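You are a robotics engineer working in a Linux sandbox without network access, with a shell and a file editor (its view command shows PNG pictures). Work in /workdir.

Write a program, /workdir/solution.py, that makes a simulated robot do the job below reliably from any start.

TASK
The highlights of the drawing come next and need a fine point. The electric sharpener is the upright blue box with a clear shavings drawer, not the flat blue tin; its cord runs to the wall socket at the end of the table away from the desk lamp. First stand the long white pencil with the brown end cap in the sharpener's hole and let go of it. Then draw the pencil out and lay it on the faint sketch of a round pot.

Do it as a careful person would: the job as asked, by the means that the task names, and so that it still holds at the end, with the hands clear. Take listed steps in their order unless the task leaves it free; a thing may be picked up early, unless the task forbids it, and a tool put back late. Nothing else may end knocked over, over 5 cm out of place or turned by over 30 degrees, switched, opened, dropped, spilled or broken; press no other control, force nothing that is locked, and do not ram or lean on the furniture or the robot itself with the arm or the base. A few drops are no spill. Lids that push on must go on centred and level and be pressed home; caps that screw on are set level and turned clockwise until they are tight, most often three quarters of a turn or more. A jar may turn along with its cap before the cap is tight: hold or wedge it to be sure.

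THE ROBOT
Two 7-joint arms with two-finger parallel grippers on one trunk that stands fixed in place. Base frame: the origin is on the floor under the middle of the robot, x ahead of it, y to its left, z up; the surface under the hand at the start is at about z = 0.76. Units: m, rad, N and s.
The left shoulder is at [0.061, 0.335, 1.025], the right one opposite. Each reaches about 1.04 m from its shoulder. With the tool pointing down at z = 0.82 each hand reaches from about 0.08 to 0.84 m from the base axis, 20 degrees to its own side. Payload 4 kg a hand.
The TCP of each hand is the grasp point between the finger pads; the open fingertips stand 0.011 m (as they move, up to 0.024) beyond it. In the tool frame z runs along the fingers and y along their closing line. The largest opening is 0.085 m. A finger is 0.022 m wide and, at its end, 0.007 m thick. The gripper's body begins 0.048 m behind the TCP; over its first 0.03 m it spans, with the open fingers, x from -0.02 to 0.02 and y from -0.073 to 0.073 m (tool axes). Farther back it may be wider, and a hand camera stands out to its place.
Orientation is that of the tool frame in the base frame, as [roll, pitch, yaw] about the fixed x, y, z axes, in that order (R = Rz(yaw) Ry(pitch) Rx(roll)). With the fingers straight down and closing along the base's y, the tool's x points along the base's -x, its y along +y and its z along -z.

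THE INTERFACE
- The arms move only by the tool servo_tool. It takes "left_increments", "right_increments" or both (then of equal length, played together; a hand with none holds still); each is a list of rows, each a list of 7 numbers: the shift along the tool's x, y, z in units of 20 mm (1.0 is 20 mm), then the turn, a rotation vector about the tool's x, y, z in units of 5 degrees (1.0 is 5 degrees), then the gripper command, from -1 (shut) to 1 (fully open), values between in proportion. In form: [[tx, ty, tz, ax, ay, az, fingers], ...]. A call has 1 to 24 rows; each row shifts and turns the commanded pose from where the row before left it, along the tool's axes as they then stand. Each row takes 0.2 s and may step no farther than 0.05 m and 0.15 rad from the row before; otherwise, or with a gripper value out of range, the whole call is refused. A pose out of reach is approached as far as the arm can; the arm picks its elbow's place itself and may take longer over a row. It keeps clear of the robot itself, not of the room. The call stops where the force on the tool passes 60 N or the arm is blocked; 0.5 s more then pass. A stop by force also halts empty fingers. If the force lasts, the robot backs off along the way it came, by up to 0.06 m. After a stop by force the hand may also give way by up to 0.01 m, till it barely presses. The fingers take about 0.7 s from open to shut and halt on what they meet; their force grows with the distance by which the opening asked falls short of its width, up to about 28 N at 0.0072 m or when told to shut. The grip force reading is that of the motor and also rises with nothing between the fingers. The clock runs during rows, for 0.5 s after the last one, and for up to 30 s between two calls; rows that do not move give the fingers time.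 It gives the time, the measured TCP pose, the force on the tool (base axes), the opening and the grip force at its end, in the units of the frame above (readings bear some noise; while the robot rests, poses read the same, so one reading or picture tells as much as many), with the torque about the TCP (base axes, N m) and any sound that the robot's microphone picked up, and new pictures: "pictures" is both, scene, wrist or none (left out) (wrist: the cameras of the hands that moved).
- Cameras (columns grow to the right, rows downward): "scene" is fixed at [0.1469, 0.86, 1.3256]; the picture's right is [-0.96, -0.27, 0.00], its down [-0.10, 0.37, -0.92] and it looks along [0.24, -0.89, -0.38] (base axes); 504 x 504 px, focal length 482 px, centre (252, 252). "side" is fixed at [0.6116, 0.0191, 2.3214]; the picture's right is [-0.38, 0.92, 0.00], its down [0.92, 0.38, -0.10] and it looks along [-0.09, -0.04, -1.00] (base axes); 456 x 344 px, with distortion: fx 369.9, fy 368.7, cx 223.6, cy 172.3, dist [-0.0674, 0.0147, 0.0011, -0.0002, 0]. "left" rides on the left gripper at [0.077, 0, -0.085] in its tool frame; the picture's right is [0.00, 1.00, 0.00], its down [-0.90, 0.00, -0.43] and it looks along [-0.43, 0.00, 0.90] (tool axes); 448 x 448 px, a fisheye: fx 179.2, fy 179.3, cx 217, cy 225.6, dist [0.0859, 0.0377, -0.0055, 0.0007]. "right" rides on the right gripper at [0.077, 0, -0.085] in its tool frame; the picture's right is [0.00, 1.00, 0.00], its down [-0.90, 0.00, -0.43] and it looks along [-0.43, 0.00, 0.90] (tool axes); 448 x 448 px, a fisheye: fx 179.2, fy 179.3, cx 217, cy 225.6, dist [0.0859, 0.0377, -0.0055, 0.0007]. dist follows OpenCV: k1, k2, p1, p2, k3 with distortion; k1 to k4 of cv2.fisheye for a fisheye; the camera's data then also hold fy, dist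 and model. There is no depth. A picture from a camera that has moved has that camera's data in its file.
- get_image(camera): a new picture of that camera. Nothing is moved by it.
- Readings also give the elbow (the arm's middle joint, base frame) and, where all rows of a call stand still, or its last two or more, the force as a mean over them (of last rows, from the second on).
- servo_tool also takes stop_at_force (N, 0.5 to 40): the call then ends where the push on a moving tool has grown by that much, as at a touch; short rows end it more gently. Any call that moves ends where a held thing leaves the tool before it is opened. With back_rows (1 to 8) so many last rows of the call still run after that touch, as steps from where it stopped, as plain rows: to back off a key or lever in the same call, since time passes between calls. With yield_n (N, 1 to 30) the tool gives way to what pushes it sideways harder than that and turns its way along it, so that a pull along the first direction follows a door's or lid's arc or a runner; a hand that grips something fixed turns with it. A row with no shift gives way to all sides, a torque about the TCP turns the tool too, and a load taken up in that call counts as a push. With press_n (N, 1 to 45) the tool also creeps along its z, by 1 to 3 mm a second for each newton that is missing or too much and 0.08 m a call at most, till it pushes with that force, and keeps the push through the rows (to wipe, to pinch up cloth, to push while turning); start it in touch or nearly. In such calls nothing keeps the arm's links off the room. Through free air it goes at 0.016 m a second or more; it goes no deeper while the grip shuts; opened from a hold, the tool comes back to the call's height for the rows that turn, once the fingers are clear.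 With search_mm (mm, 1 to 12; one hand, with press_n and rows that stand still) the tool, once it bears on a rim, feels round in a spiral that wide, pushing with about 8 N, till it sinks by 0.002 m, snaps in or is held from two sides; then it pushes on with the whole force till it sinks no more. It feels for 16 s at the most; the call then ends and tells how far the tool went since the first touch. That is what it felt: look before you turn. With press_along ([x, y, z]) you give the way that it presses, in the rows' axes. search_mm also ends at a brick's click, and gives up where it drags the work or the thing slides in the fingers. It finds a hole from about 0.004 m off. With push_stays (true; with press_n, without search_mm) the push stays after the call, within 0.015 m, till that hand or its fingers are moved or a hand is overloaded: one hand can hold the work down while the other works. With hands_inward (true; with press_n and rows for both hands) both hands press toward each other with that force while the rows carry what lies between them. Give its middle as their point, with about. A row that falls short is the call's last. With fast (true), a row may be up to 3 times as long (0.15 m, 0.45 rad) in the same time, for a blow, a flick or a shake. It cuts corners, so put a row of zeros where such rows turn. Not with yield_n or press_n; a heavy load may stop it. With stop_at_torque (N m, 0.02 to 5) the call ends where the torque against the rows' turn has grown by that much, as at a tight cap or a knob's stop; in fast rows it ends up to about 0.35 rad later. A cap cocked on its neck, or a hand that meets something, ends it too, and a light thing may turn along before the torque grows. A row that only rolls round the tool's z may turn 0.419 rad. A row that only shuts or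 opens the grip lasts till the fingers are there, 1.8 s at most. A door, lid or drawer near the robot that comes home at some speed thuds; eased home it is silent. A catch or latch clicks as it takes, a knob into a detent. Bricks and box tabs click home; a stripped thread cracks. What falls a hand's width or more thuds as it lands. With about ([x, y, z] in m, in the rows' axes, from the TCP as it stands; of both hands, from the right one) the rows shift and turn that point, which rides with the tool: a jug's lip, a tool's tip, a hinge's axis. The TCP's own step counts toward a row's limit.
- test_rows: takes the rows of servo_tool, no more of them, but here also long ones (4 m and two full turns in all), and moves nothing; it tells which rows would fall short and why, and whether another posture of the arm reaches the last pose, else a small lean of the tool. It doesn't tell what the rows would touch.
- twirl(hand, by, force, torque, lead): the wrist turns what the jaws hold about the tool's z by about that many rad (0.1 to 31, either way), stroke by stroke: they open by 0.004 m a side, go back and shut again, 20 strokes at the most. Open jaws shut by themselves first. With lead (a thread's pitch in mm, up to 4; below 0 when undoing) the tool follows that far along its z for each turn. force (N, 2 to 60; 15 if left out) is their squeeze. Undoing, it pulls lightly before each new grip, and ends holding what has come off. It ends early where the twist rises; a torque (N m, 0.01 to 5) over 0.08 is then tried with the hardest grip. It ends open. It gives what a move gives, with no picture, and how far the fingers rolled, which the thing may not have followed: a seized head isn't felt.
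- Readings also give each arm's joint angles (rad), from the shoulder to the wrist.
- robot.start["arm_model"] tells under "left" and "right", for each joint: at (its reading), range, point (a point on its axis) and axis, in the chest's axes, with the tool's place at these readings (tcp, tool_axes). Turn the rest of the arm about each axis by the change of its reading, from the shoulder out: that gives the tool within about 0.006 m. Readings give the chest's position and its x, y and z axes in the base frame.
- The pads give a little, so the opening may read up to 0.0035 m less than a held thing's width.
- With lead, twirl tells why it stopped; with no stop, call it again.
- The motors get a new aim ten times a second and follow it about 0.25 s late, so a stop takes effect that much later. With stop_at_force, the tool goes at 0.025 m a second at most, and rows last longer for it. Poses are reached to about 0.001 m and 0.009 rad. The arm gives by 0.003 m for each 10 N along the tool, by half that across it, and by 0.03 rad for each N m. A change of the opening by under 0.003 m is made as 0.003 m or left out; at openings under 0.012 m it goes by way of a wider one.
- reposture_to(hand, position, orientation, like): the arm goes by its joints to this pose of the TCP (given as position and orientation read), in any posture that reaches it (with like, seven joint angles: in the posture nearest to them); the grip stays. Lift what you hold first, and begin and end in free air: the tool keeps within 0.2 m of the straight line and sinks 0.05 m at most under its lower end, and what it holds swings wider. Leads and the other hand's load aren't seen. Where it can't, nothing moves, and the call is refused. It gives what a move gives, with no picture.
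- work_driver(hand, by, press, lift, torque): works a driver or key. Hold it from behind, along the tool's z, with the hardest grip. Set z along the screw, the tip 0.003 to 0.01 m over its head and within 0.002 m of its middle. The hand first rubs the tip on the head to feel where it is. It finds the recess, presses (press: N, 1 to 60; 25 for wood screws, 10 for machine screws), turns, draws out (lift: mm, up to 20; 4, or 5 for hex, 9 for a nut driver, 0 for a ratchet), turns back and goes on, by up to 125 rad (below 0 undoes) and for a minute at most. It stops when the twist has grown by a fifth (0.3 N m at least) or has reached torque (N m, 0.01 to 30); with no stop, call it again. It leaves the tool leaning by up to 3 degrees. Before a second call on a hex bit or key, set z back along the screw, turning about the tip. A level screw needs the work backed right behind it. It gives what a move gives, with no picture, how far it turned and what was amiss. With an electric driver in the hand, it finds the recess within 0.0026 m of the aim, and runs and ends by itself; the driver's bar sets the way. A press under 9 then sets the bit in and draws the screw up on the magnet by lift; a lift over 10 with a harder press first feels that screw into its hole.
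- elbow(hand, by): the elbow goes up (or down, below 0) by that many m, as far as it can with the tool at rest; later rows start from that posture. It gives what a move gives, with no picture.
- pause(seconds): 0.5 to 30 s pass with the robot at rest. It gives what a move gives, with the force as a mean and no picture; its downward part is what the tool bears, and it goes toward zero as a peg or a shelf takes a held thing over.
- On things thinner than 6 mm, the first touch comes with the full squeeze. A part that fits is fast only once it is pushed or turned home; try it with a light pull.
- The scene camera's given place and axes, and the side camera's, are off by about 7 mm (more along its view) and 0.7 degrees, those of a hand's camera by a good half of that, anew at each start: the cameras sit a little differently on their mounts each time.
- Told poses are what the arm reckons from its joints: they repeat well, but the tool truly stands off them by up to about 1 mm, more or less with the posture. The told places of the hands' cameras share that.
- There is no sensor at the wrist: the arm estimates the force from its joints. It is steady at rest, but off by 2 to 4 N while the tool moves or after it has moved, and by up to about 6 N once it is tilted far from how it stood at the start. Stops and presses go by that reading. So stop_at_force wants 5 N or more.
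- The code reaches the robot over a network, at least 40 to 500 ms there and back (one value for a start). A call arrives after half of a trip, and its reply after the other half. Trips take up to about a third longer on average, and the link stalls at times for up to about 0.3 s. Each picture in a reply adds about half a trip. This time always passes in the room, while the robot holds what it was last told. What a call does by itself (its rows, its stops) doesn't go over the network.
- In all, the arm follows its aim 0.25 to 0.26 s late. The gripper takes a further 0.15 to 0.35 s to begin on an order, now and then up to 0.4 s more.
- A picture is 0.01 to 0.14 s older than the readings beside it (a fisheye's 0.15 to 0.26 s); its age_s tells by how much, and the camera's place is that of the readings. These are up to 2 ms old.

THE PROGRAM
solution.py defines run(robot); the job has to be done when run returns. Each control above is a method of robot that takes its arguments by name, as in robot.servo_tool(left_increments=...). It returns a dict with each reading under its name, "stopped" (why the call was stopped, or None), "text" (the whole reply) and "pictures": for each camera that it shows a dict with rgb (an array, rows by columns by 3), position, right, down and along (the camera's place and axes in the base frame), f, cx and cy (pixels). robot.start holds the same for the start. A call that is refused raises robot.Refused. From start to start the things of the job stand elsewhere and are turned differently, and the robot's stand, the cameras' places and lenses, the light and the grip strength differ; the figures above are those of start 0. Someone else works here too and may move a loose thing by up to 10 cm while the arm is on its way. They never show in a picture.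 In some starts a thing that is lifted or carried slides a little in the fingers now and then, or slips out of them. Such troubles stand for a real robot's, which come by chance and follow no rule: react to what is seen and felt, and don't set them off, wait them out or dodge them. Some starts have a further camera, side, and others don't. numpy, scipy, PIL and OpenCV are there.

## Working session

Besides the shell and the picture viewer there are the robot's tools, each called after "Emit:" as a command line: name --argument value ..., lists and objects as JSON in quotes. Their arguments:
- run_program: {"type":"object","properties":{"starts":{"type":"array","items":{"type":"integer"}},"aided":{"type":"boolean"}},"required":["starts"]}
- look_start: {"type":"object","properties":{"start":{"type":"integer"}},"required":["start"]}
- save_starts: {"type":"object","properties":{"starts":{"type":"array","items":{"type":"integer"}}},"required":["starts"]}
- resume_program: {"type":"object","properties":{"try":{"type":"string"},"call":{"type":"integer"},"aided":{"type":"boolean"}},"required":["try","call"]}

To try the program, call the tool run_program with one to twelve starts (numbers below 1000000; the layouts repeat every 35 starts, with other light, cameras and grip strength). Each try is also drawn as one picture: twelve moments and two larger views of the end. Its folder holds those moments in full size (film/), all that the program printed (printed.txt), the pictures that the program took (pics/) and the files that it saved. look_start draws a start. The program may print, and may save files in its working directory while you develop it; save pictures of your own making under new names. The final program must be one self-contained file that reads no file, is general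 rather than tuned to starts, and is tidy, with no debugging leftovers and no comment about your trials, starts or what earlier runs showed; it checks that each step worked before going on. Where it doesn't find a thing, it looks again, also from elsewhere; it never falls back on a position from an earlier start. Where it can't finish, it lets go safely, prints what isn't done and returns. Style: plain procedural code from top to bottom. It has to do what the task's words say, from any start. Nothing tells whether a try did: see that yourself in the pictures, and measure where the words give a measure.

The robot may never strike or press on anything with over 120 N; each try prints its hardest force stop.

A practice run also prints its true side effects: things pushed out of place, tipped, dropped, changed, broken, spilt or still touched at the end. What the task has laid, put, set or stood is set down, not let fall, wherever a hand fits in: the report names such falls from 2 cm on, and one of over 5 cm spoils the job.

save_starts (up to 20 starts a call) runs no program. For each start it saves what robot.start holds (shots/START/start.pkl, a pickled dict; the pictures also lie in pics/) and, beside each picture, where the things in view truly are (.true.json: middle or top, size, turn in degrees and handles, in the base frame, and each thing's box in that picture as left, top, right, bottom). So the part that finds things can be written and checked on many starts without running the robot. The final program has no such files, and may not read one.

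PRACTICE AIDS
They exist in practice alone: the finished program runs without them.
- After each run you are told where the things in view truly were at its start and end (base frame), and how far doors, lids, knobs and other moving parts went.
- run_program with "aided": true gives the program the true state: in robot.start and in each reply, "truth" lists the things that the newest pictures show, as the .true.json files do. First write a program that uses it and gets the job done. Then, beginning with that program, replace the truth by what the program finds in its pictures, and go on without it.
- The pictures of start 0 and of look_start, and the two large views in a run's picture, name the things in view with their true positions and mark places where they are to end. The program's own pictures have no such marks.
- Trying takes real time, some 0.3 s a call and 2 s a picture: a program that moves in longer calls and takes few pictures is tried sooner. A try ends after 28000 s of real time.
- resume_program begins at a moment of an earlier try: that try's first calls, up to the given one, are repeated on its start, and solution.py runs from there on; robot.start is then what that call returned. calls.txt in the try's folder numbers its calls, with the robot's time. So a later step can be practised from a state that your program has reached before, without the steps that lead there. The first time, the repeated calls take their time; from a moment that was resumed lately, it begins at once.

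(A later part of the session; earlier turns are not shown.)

View /workdir/view/z.png

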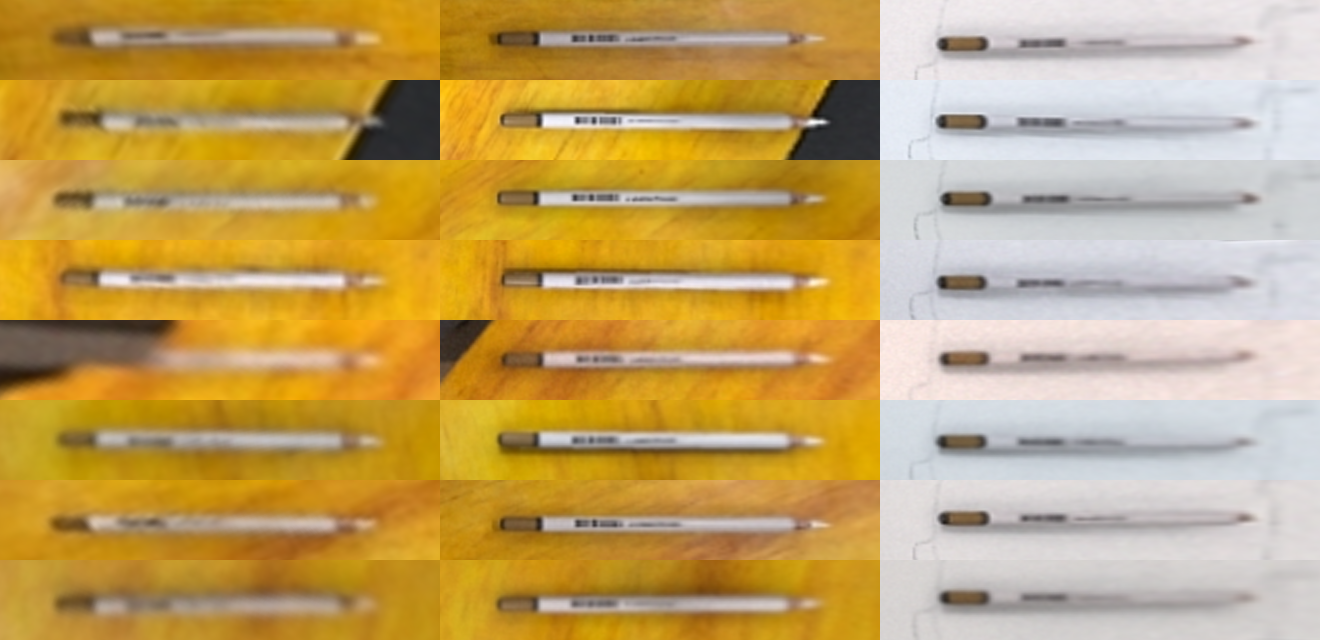

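```bash
cd /workdir && ls -la . dev runs && cat dev/base.py
```

```text
.:
total 48
drwxr-xr-x  8 agent agent 4096 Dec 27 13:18 .
drwxr-xr-x 22 root  root  4096 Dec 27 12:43 ..
drwxr-xr-x  2 agent agent 4096 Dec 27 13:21 dev
drwxr-xr-x  2 agent agent 4096 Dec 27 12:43 pics
drwxr-xr-x 16 agent agent 4096 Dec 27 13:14 runs
drwxr-xr-x 22 agent agent 4096 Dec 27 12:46 shots
-rw-r--r--  1 agent agent 9147 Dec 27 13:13 solution.py
drwxr-xr-x  3 agent agent 4096 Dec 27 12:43 start0
drwxr-xr-x  2 agent agent 4096 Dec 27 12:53 view

dev:
total 72
drwxr-xr-x 2 agent agent 4096 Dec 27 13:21 .
drwxr-xr-x 8 agent agent 4096 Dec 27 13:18 ..
-rw-r--r-- 1 agent agent 4331 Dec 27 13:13 base.py
-rw-r--r-- 1 agent agent  911 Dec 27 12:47 cam.py
-rw-r--r-- 1 agent agent 2942 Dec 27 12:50 e1.py
-rw-r--r-- 1 agent agent 1093 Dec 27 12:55 e2.py
-rw-r--r-- 1 agent agent 4816 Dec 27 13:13 e3.py
-rw-r--r-- 1 agent agent  703 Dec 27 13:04 f.py
-rw-r--r-- 1 agent agent 1693 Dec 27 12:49 kin.py
-rw-r--r-- 1 agent agent  663 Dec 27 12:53 mos.py
-rw-r--r-- 1 agent agent  667 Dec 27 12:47 summ.py
-rw-r--r-- 1 agent agent  746 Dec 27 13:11 t1.py
-rw-r--r-- 1 agent agent  571 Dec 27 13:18 t2.py
-rw-r--r-- 1 agent agent 1104 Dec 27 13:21 t3.py
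-rw-r--r-- 1 agent agent 3600 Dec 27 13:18 vis.py
-rw-r--r-- 1 agent agent  662 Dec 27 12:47 z.py

runs:
total 64
drwxr-xr-x 16 agent agent 4096 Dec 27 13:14 .
drwxr-xr-x  8 agent agent 4096 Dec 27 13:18 ..
drwxr-xr-x  4 agent agent 4096 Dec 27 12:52 002_start0
drwxr-xr-x  4 agent agent 4096 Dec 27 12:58 003_start0
drwxr-xr-x  4 agent agent 4096 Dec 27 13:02 004_start0
drwxr-xr-x  4 agent agent 4096 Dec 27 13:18 005_start1
drwxr-xr-x  4 agent agent 4096 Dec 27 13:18 005_start19
drwxr-xr-x  4 agent agent 4096 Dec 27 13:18 005_start4
drwxr-xr-x  4 agent agent 4096 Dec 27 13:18 006_start10
drwxr-xr-x  4 agent agent 4096 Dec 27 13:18 006_start11
drwxr-xr-x  4 agent agent 4096 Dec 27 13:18 006_start14
drwxr-xr-x  4 agent agent 4096 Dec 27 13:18 006_start3
drwxr-xr-x  4 agent agent 4096 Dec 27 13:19 006_start5
drwxr-xr-x  4 agent agent 4096 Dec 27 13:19 006_start7
drwxr-xr-x  4 agent agent 4096 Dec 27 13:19 006_start8
drwxr-xr-x  4 agent agent 4096 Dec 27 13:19 006_start9
import numpy as np, cv2, pickle
from scipy.spatial.transform import Rotation as Rot
from scipy.optimize import least_squares
np.set_printoptions(precision=4,suppress=True,linewidth=200)
S={'log':[]}
SH={'left':np.array([0.061,0.335,1.025]),'right':np.array([0.061,-0.335,1.025])}
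UP=np.array([0,0,1.]); CAM=np.array([0.077,0,-0.085])
def wrap(a): return (a+np.pi)%(2*np.pi)-np.pi
def level(a): return np.array([np.cos(a),np.sin(a),0])
def bearing(hand,p): return np.arctan2(p[1]-SH[hand][1],p[0]-SH[hand][0])
def pose(hand):
    r=S['r']; return np.array(r[hand+'_position']), Rot.from_euler('xyz',r[hand+'_orientation']).as_matrix()
def tool(heading,pitch):
    z=level(heading)*np.cos(pitch)-UP*np.sin(pitch); x=level(heading)*np.sin(pitch)+UP*np.cos(pitch)
    return np.column_stack([x,np.cross(z,x),z])
def rows_to(p0,R0,p1,R1,g,step,turn,spin=0):
    Z=lambda a:Rot.from_rotvec([0,0,a]).as_matrix()
    w=Rot.from_matrix(R0.T@R1@Z(-spin)).as_rotvec(); d=p1-p0
    n=max(1,int(np.ceil(max(np.linalg.norm(d)/step,(np.linalg.norm(w)+abs(spin))/turn))))
    Rs=[R0@Rot.from_rotvec(w*i/n).as_matrix()@Z(spin*i/n) for i in range(n+1)]
    return [[*map(float,a.T@d/n/0.02),*map(float,Rot.from_matrix(a.T@b).as_rotvec()/np.radians(5)),float(g)] for a,b in zip(Rs,Rs[1:])]
def note(tag,hand='right'):
    r=S['r']
    S['log'].append(' '.join(map(str,(tag,'t',r['time_s'],'p',r[hand+'_position'],'F',r[hand+'_ft_force'],'w',r[hand+'_width'],'q',r[hand+'_joint angles'],'stop',r['stopped']))))
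    open('log.txt','w').write('\n'.join(S['log'])+'\n')
def say(*a):
    S['log'].append('## '+' '.join(map(str,a))); open('log.txt','w').write('\n'.join(S['log'])+'\n')
def heading_of(R): return np.arctan2(-R[0,1],R[1,1])+np.pi
def move(robot,hand,p,R=None,g=None,step=0.04,turn=0.13,rest=0,**kw):
    p0,R0=S.get('aim'+hand) or pose(hand); p=np.array(p,float)
    if R is None: R=R0
    if g is None: g=S['g'+hand]
    S['g'+hand]=g
    dy=wrap(heading_of(R)-heading_of(R0)); spin=0
    if abs(dy)>1.0:
        q=S['r'][hand+'_joint angles']; j7=q[6]+q[4]*np.cos(q[5])
        db=wrap(bearing(hand,p)-bearing(hand,p0)); end=j7+dy-db
        spin=-(dy+wrap(end)-end)
    rows=rows_to(p0,R0,p,R,g,step,turn,spin)+[[0,0,0,0,0,0,float(g)]]*rest
    for i in range(0,len(rows),24):
        S['r']=robot.servo_tool(**{hand+'_increments':rows[i:i+24]},**kw)
        if S['r']['stopped']: break
    S['aim'+hand]=(p,R)
    if S['r']['stopped']:
        t=np.clip((pose(hand)[0]-p0)@(p-p0)/max((p-p0)@(p-p0),1e-12),0,1)
        S['aim'+hand]=(p0+t*(p-p0),R) if Rot.from_matrix(R0.T@R).magnitude()<1e-3 else None
    e=(pose(hand)[0]-p)*1000; ea=Rot.from_matrix(pose(hand)[1]@R.T).as_rotvec()*1000
    note('move %s err %s %s'%(hand,e.round(1),ea.round(0)),hand)
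    return S['r']
def grip(robot,hand,g,n=1):
    S['g'+hand]=g
    S['r']=robot.servo_tool(**{hand+'_increments':[[0,0,0,0,0,0,g]]*n}); note('grip',hand)
def repost(robot,hand,p,R,like=None):
    kw={} if like is None else {'like':list(map(float,like))}
    try: S['r']=robot.reposture_to(hand=hand,position=list(map(float,p)),orientation=list(map(float,Rot.from_matrix(R).as_euler('xyz'))),**kw)
    except robot.Refused as e: say('REFUSED',e); print('REFUSED',e); return move(robot,hand,p,R)
    S['aim'+hand]=(np.array(p,float),R)
    note('repost %s'%((pose(hand)[0]-p)*1000).round(1),hand)
def snap(robot,cam,name):
    r=robot.get_image(camera=cam); r['state']={k:v for k,v in S['r'].items() if k not in('pictures','truth','arm_model')}
    pickle.dump(r,open(name+'.pkl','wb'))
    cv2.imwrite(name+'.png',r['pictures'][cam]['rgb'][...,::-1])
    t=truth(r,'white charcoal pencil')
    if t:
        S['pen']=t; p,R=pose('right')
        say(name,t['centre'],t['yaw'],t['tilt'],t['foot_top_z'],'in tool',(R.T@(np.array(t['centre'])-p)*1000).round(1),(R.T@axis(t)).round(3))
    t=truth(r,'sharpener')
    if t: S['sh']=np.array(t['top'])
    t=truth(r,'pot sketch')
    if t: S['sk']=np.array(t['centre'])
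    return r
def axis(t):
    a,b=np.radians([t['yaw'],t['tilt']]); dz=t['foot_top_z'][1]-t['foot_top_z'][0]
    return level(a)*abs(np.cos(b))-UP*np.sin(b) if dz>0.012 else level(a)
def gw(w): return w/0.085*2-1
def truth(r,name):
    for x in r.get('truth',[]):
        if x['name']==name: return x
def begin(robot):
    S['r']=robot.start; S['gleft']=1; S['gright']=1
```

```bash
cd /workdir && cat dev/e3.py && cat dev/vis.py && cat dev/cam.py dev/mos.py
```

```text
def run(robot):
    begin(robot); st=robot.start; H=np.pi/2
    S['pen']=truth(st,'white charcoal pencil'); S['sh']=np.array(truth(st,'sharpener')['top']); S['sk']=np.array(truth(st,'pot sketch')['centre'])
    repost(robot,'left',[0.50,0.42,1.05],tool(0,1.25),[-0.2,0.45,0,1.4,0,1.0,0]); snap(robot,'left','a_left')
    move(robot,'left',[0.35,0.5,1.05],tool(0,H))
    repost(robot,'right',[0.42,-0.1,1.05],tool(0,H),[0.5,0.35,0,1.4,0,1.4,-0.5]); snap(robot,'right','a_right')
    C=np.array([0.58,-0.17,1.04])
    for i,(h,p) in enumerate([(0.3,H),(0.3+1.5,H),(0.3-1.5,H),(0.0,0.8)]):
        R=tool(h,p); move(robot,'right',C-R@CAM,R,rest=2); snap(robot,'right','b_cal%d'%i)
    sh=S['sh']; h=bearing('right',sh); f=level(h); l=level(h+H)
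    move(robot,'right',sh+0.17*UP-0.16*f,tool(h,0.7),rest=2); snap(robot,'right','c_ring0')
    move(robot,'right',[0.6,-0.2,1.05],tool(0.2,H))
    for k in range(3):
        pen=S['pen']; a=np.radians(pen['yaw']); c=np.array(pen['centre'])
        gp=(c-0.028*level(a))*[1,1,0]; R=tool(a+np.pi,H)
        move(robot,'right',gp+0.98*UP,R,rest=2); snap(robot,'right','d_high%d'%k)
        move(robot,'right',gp+0.86*UP,R,rest=2); snap(robot,'right','d_mid%d'%k)
        move(robot,'right',gp+0.80*UP,R,g=gw(0.024),rest=2); snap(robot,'right','d_low%d'%k)
        if np.linalg.norm(np.array(S['pen']['centre'])-c)<0.003: break
        say('PENCIL MOVED'); move(robot,'right',gp+0.9*UP,R,g=1)
    move(robot,'right',gp+0.789*UP,R)
    move(robot,'right',gp+0.778*UP,R,step=0.001,stop_at_force=5)
    grip(robot,'right',-1); snap(robot,'right','e_grip')
    move(robot,'right',gp+0.86*UP,R,step=0.02); snap(robot,'right','e_lift')
    move(robot,'right',[0.42,-0.1,0.9],tool(0.2,H)); snap(robot,'right','e_turned')
    move(robot,'right',[0.6,-0.2,0.98],tool(0.2,0.8),rest=2); snap(robot,'right','e_45')
    for k in range(3):
        sh=S['sh']; h=bearing('right',sh); f=level(h); l=level(h+H)
        move(robot,'right',sh+0.19*UP-0.16*f+0.07*l,tool(h,0.7),rest=2); snap(robot,'right','f_ring0')
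        move(robot,'right',sh+0.17*UP-0.08*f+0.08*l,tool(h,0.5),rest=2); snap(robot,'right','f_ring1')
        move(robot,'right',sh+0.17*UP-0.08*f-0.08*l,tool(h,0.5),rest=2); snap(robot,'right','f_ring2')
        if np.linalg.norm(S['sh']-sh)<0.003: break
        say('SHARPENER MOVED')
    if S['r']['right_width']<0.004:
        print('LOST before'); move(robot,'right',[0.6,-0.2,1.05],tool(0,1.2),g=1); snap(robot,'right','x_lost'); return
    R=tool(h,0); b=sh-0.020*f
    move(robot,'right',b+0.175*UP,R,rest=2); snap(robot,'right','g_over')
    p,R1=pose('right'); tip=R1.T@(np.array(S['pen']['centre'])+0.081*axis(S['pen'])-p); say('tip',tip)
    if np.linalg.norm(tip-[-0.109,0,0.020])>0.004: print('SLID',tip)
    else: tip=np.array([-0.109,0,0.020])
    b=sh-R@tip
    for dz in [0.045,0.043,0.040,0.037,0.034,0.030,0.02]:
        move(robot,'right',b+dz*UP,R,step=0.002)
        if dz==0.043: snap(robot,'right','g_close')
    move(robot,'right',b+0.004*UP,R,step=0.003,stop_at_force=6)
    move(robot,'right',b-0.005*UP,R,step=0.001,stop_at_force=5); snap(robot,'right','h_in')
    pin=S['aimright'][0]
    grip(robot,'right',1); snap(robot,'right','h_open')
    move(robot,'right',pin-0.05*f,R,rest=2); snap(robot,'right','i_back')
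    for i,dh in enumerate([0]):
        R=tool(h+dh,0.5); move(robot,'right',sh+0.125*UP-0.045*R[:,2],R,rest=2); snap(robot,'right','i_stand%d'%i)
    u=axis(S['pen']); c=np.array(S['pen']['centre']); 
    if u[2]>-0.9: print('NOT STANDING',S['pen']); return
    u=(np.array([*sh[:2],0.852])-c); u/=np.linalg.norm(u)
    fz=f-u*(f@u); fz/=np.linalg.norm(fz); P=np.radians(30)
    z=fz*np.cos(P)+u*np.sin(P); x=-u*np.cos(P)+fz*np.sin(P); R=np.column_stack([x,np.cross(z,x),z])
    gp=c-0.044*u-0.0195*z
    move(robot,'right',gp-0.03*z,R,g=gw(0.03)); move(robot,'right',gp,R,step=0.01); snap(robot,'right','j_around')
    grip(robot,'right',-1); snap(robot,'right','j_grip')
    move(robot,'right',gp-0.07*u,R,step=0.005); snap(robot,'right','j_out')
    move(robot,'right',[0.6,-0.15,1.02],tool(0.3,1.2)); snap(robot,'right','k_mid')
    sk=S['sk']; a=bearing('right',sk)-0.3
    R=tool(a+np.pi,H+P)
    move(robot,'right',[0.5,0.0,0.95],tool(a+np.pi,H)); snap(robot,'right','k_turned')
    gp=sk-0.044*level(a)-0.0195*R[:,2]
    move(robot,'right',gp+0.10*UP,R,rest=2); snap(robot,'right','k_over'); snap(robot,'left','k_left')
    move(robot,'right',gp+0.02*UP,R); snap(robot,'right','k_low')
    move(robot,'right',gp-0.0*UP,R,step=0.001,stop_at_force=5); snap(robot,'right','l_down')
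    move(robot,'right',S['aimright'][0]+0.001*UP,R)
    grip(robot,'right',gw(0.025)); snap(robot,'right','l_open')
    move(robot,'right',pose('right')[0]+0.08*UP-0.03*level(a),R,rest=2); snap(robot,'right','m_end'); snap(robot,'left','m_left')
import numpy as np, cv2, pickle, glob
from scipy.spatial.transform import Rotation as Rot
from scipy.optimize import least_squares
np.set_printoptions(precision=2,suppress=True,linewidth=200)
TABLE=0.76; UP=np.array([0,0,1.])
def corrected(pic, mount):
    axes=np.column_stack([pic['right'],pic['down'],pic['along']])
    return dict(pic, origin=pic['position']+axes@mount[:3], axes=axes@Rot.from_rotvec(mount[3:]).as_matrix())
def bend(pic, angle):
    return angle*np.polyval([*pic['dist'][::-1],1.0],angle**2)
def project(pic, points):
    x,y,z=np.moveaxis((points-pic['origin'])@pic['axes'],-1,0)
    r=np.maximum(np.hypot(x,y),1e-9); s=bend(pic,np.arctan2(r,z))/r
    return np.stack([pic['cx']+pic['f']*x*s,pic['cy']+pic['fy']*y*s],-1)
def rays(pic,px):
    x,y=(px[...,0]-pic['cx'])/pic['f'],(px[...,1]-pic['cy'])/pic['fy']
    r=np.maximum(np.hypot(x,y),1e-9); t=np.linspace(0,1.5,600); a=np.interp(r,bend(pic,t),t)
    return np.stack([x/r*np.sin(a),y/r*np.sin(a),np.cos(a)],-1)@pic['axes'].T
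def on_level(pic,px,z):
    d=rays(pic,px); return pic['origin']+d*((z-pic['origin'][2])/d[...,2:])
def sample(pic,points,img=None):
    px=project(pic,points).astype(np.float32)
    return cv2.remap(pic['rgb'].astype(np.float32) if img is None else img,px[...,0],px[...,1],cv2.INTER_CUBIC)
def grid(centre,half,res):
    t=np.arange(-round(half/res),round(half/res)+1)*res
    return np.asarray(centre)+np.stack([*np.meshgrid(t,t,indexing='ij'),np.zeros((len(t),len(t)))],-1)
def clear(pic,points):
    px=project(pic,points); u,v=px[...,0]-pic['cx'],px[...,1]-pic['cy']
    return (np.hypot(u,v)<1.13*pic['f'])&(v<0.05*pic['f'])
def L(run,name):
    r=pickle.load(open(f'/workdir/runs/{run}/{name}.pkl','rb')); p=list(r['pictures'].values())[0]
    p['truth']={t['name']:t for t in r.get('truth',[])}; p['state']=r.get('state'); return p
def calib(pics,verbose=False):
    views=[corrected(p,np.zeros(6)) for p in pics]
    pts=grid([*views[0]['origin'][:2],TABLE],0.36,0.0015)
    maps=[];masks=[]
    for v in views:
        g=np.log(sample(v,pts).clip(0).mean(-1)+20); g=g-cv2.GaussianBlur(g,(0,0),10)
        maps.append(np.clip(128+200*g,0,255).astype(np.uint8))
        masks.append(cv2.erode(clear(v,pts).astype(np.uint8),np.ones((25,25),np.uint8),borderValue=0))
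    pairs=[]
    for i in range(len(views)):
        for j in range(i):
            a=cv2.goodFeaturesToTrack(cv2.GaussianBlur(maps[i],(0,0),1.5),80,0.03,10,mask=masks[i]&masks[j],blockSize=9)
            if a is None: continue
            b,ok,_=cv2.calcOpticalFlowPyrLK(maps[i],maps[j],a,None,winSize=(21,21),maxLevel=2)
            ok=ok.ravel()>0
            w=[project(views[k],pts[0,0]+np.c_[q[ok,0,::-1]*0.0015,np.zeros(ok.sum())]) for k,q in((i,a),(j,b))]
            pairs.append((i,j,*w))
    def misfit(m):
        v=[corrected(p,m) for p in pics]
        return np.concatenate([(project(v[j],on_level(v[i],a,TABLE))-b).ravel() for i,j,a,b in pairs])
    fit=least_squares(misfit,np.zeros(6),loss='soft_l1',f_scale=0.2,x_scale=0.003)
    if verbose: print([len(p[2]) for p in pairs],'median resid',np.median(abs(fit.fun)).round(3),'before',np.median(abs(misfit(np.zeros(6)))).round(2),fit.x*1000)
    return fit.x
RUNS=sorted(x.split('/')[-1] for x in glob.glob('/workdir/runs/00[56]_start*'))
import os
def mount(run):
    f=f'/workdir/runs/{run}/mount.npy'
    if not os.path.exists(f): np.save(f,calib([L(run,'b_cal%d'%i) for i in range(4)],True))
    return np.load(f)
def tpose(p,hand='right'):
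    s=p['state']; return np.array(s[hand+'_position']),Rot.from_euler('xyz',s[hand+'_orientation']).as_matrix()
import numpy as np, cv2, pickle, json, glob
def project(cam, P):
    P=np.asarray(P,float); d=P-cam['position']
    x,y,z=d@np.asarray(cam['right']),d@np.asarray(cam['down']),d@np.asarray(cam['along'])
    f=cam['f']; fy=cam.get('fy',f); k=cam.get('dist')
    if cam.get('model')=='fisheye':
        r=np.hypot(x,y); t=np.arctan2(r,z); t2=t*t
        s=t*(1+t2*(k[0]+t2*(k[1]+t2*(k[2]+t2*k[3]))))/np.maximum(r,1e-12)
        u,v=x*s,y*s
    else:
        u,v=x/z,y/z
        if k is not None:
            r2=u*u+v*v; g=1+r2*(k[0]+r2*(k[1]+r2*k[4]))
            u,v=u*g+2*k[2]*u*v+k[3]*(r2+2*u*u), v*g+k[2]*(r2+2*v*v)+2*k[3]*u*v
    return np.stack([cam['cx']+f*u,cam['cy']+fy*v],-1)
def load(s):
    d=pickle.load(open(f'/workdir/shots/{s}/start.pkl','rb'))
    th={}
    for f in glob.glob(f'/workdir/shots/{s}/pics/*.true.json'):
        for t in json.load(open(f))['things']: th[t['name']]=t
    return d,th
import sys,cv2,numpy as np
def mos(files,out,cols=4,size=448):
    ims=[]
    for f in files:
        i=cv2.imread(f); s=size/max(i.shape[:2]); i=cv2.resize(i,None,fx=s,fy=s,interpolation=cv2.INTER_CUBIC if s>1 else cv2.INTER_AREA)
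        b=np.zeros((size,size,3),np.uint8); b[:i.shape[0],:i.shape[1]]=i[:size,:size]
        cv2.putText(b,'/'.join(f.split('/')[-1:])[:-4],(3,14),0,0.5,(0,255,0),1); ims.append(b)
    while len(ims)%cols: ims.append(np.zeros_like(ims[0]))
    cv2.imwrite(out,np.vstack([np.hstack(ims[i:i+cols]) for i in range(0,len(ims),cols)]))
if __name__=='__main__': mos(sys.argv[3:],'/workdir/view/m.png',int(sys.argv[1]),int(sys.argv[2]))
```

```bash
cd /workdir && R=runs/006_start5; python3 dev/mos.py 4 448 $R/a_left.png $R/a_right.png $R/b_cal3.png $R/c_ring0.png $R/d_high0.png $R/d_mid0.png $R/d_low0.png $R/e_lift.png $R/e_45.png $R/f_ring1.png $R/g_over.png $R/g_close.png $R/h_in.png $R/i_back.png $R/i_stand0.png $R/j_around.png; cat dev/t3.py dev/t2.py dev/kin.py
```

```text
from vis import *
def level(a): return np.array([np.cos(a),np.sin(a),0])
rows=[];prof=[]
for run in RUNS:
    m=mount(run); p=corrected(L(run,'d_low0'),m); t=p['truth']['white charcoal pencil']
    u=level(np.radians(t['yaw'])); c=np.array([*t['centre'][:2],0.7672])
    s=np.arange(-0.02,0.18,0.0005)
    prof.append(sample(p,(c+(s[:,None]-0.081)*u)[None])[0])
P=np.mean(prof,0)
for i in list(range(30,100,3))+list(range(320,380,3)): print('%.1f'%(s[i]*1000),P[i].round().astype(int),end='; ')
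print()
for run in RUNS[:3]+RUNS[-5:]:
    m=mount(run); row=[]
    for n in ['a_right','d_mid0','m_end']:
        p=corrected(L(run,n),m); t=p['truth'].get('white charcoal pencil') or L(run,'d_low0')['truth']['white charcoal pencil']
        u=level(np.radians(t['yaw'])); c=np.array([*t['centre'][:2],0.7636]); v=np.cross(UP,u)
        b,a=np.meshgrid(np.arange(-0.02,0.02,0.0005),np.arange(-0.11,0.11,0.0005),indexing='ij')
        row.append(sample(p,c+a[...,None]*u+b[...,None]*v).clip(0,255).astype(np.uint8)[...,::-1])
    rows.append(np.hstack(row))
cv2.imwrite('/workdir/view/z.png',np.vstack(rows))
from vis import *
rows=[]
for n in ['e_45','f_ring1','g_over','g_close']:
    row=[]
    for run in RUNS:
        m=mount(run); p=corrected(L(run,n),m); t,R=tpose(p)
        x,y=np.meshgrid(np.arange(0.062,-0.13,-0.00025),np.arange(-0.008,0.008,0.00025)+0.000125,indexing='ij')
        im=sample(p,t+np.stack([x,y,0*x+0.0201],-1)@R.T).clip(0,255).astype(np.uint8)[...,::-1].copy()
        im[:,0]=0
        row.append(np.vstack([im[:200],im[-230:]]))
    rows.append(np.hstack(row))
cv2.imwrite('/workdir/view/z.png',np.vstack([np.hstack(rows[:2]),np.hstack(rows[2:])]))
import numpy as np
from scipy.spatial.transform import Rotation as Rot
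from scipy.optimize import least_squares
CH=np.array([0,0,1.0247])
def fk(m,q,pts=False):
    R=np.eye(3); t=np.zeros(3); P=[]
    for a,p,q0,qi in zip(m['axis'],m['point'],m['at'],q):
        a=np.array(a)/np.linalg.norm(a); p=np.array(p)
        P.append(R@p+t+CH)
        r=Rot.from_rotvec(a*(qi-q0)).as_matrix()
        t=t+R@(p-r@p); R=R@r
    T=R@np.array(m['tool_axes']).T
    if pts: return R@m['tcp']+t+CH,T,np.array(P)
    return R@m['tcp']+t+CH,T
def ik(m,p,R,q0,w=0.01):
    lo,hi=np.array(m['range']).T
    def f(q):
        pp,RR=fk(m,q)
        return np.r_[(pp-p)*10,Rot.from_matrix(RR@R.T).as_rotvec()*3,w*(q-q0)]
    r=least_squares(f,np.clip(q0,lo+1e-3,hi-1e-3),bounds=(lo,hi))
    return r.x,np.linalg.norm(r.fun[:6])
def tool(heading,pitch):
    # z along heading, pitched down by pitch; camera (x) on top / outward
    z=np.array([np.cos(heading)*np.cos(pitch),np.sin(heading)*np.cos(pitch),-np.sin(pitch)])
    x=np.array([np.cos(heading)*np.sin(pitch),np.sin(heading)*np.sin(pitch),np.cos(pitch)])
    return np.column_stack([x,np.cross(z,x),z])
if __name__=='__main__':
    from cam import load
    np.set_printoptions(precision=2,suppress=True,linewidth=200)
    for s in range(20):
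        d,th=load(s); print(s,d['right_joint angles'],d['left_joint angles'])
    d,th=load(0); m=d['arm_model']['right']
    for p in [(0.82,-0.22,0.94),(1.0,-0.44,0.94),(1.0,-0.44,1.0),(1.0,-0.17,1.0)]:
        for pitch in [0,0.5,0.8]:
            q,e=ik(m,np.array(p),tool(np.arctan2(p[1]+0.335,p[0]-0.06),pitch),np.array([0,0.8,0,1.5,0,-0.5,-1.5]))
            print(p,pitch,q,round(e,3),fk(m,q,True)[2][3])
```

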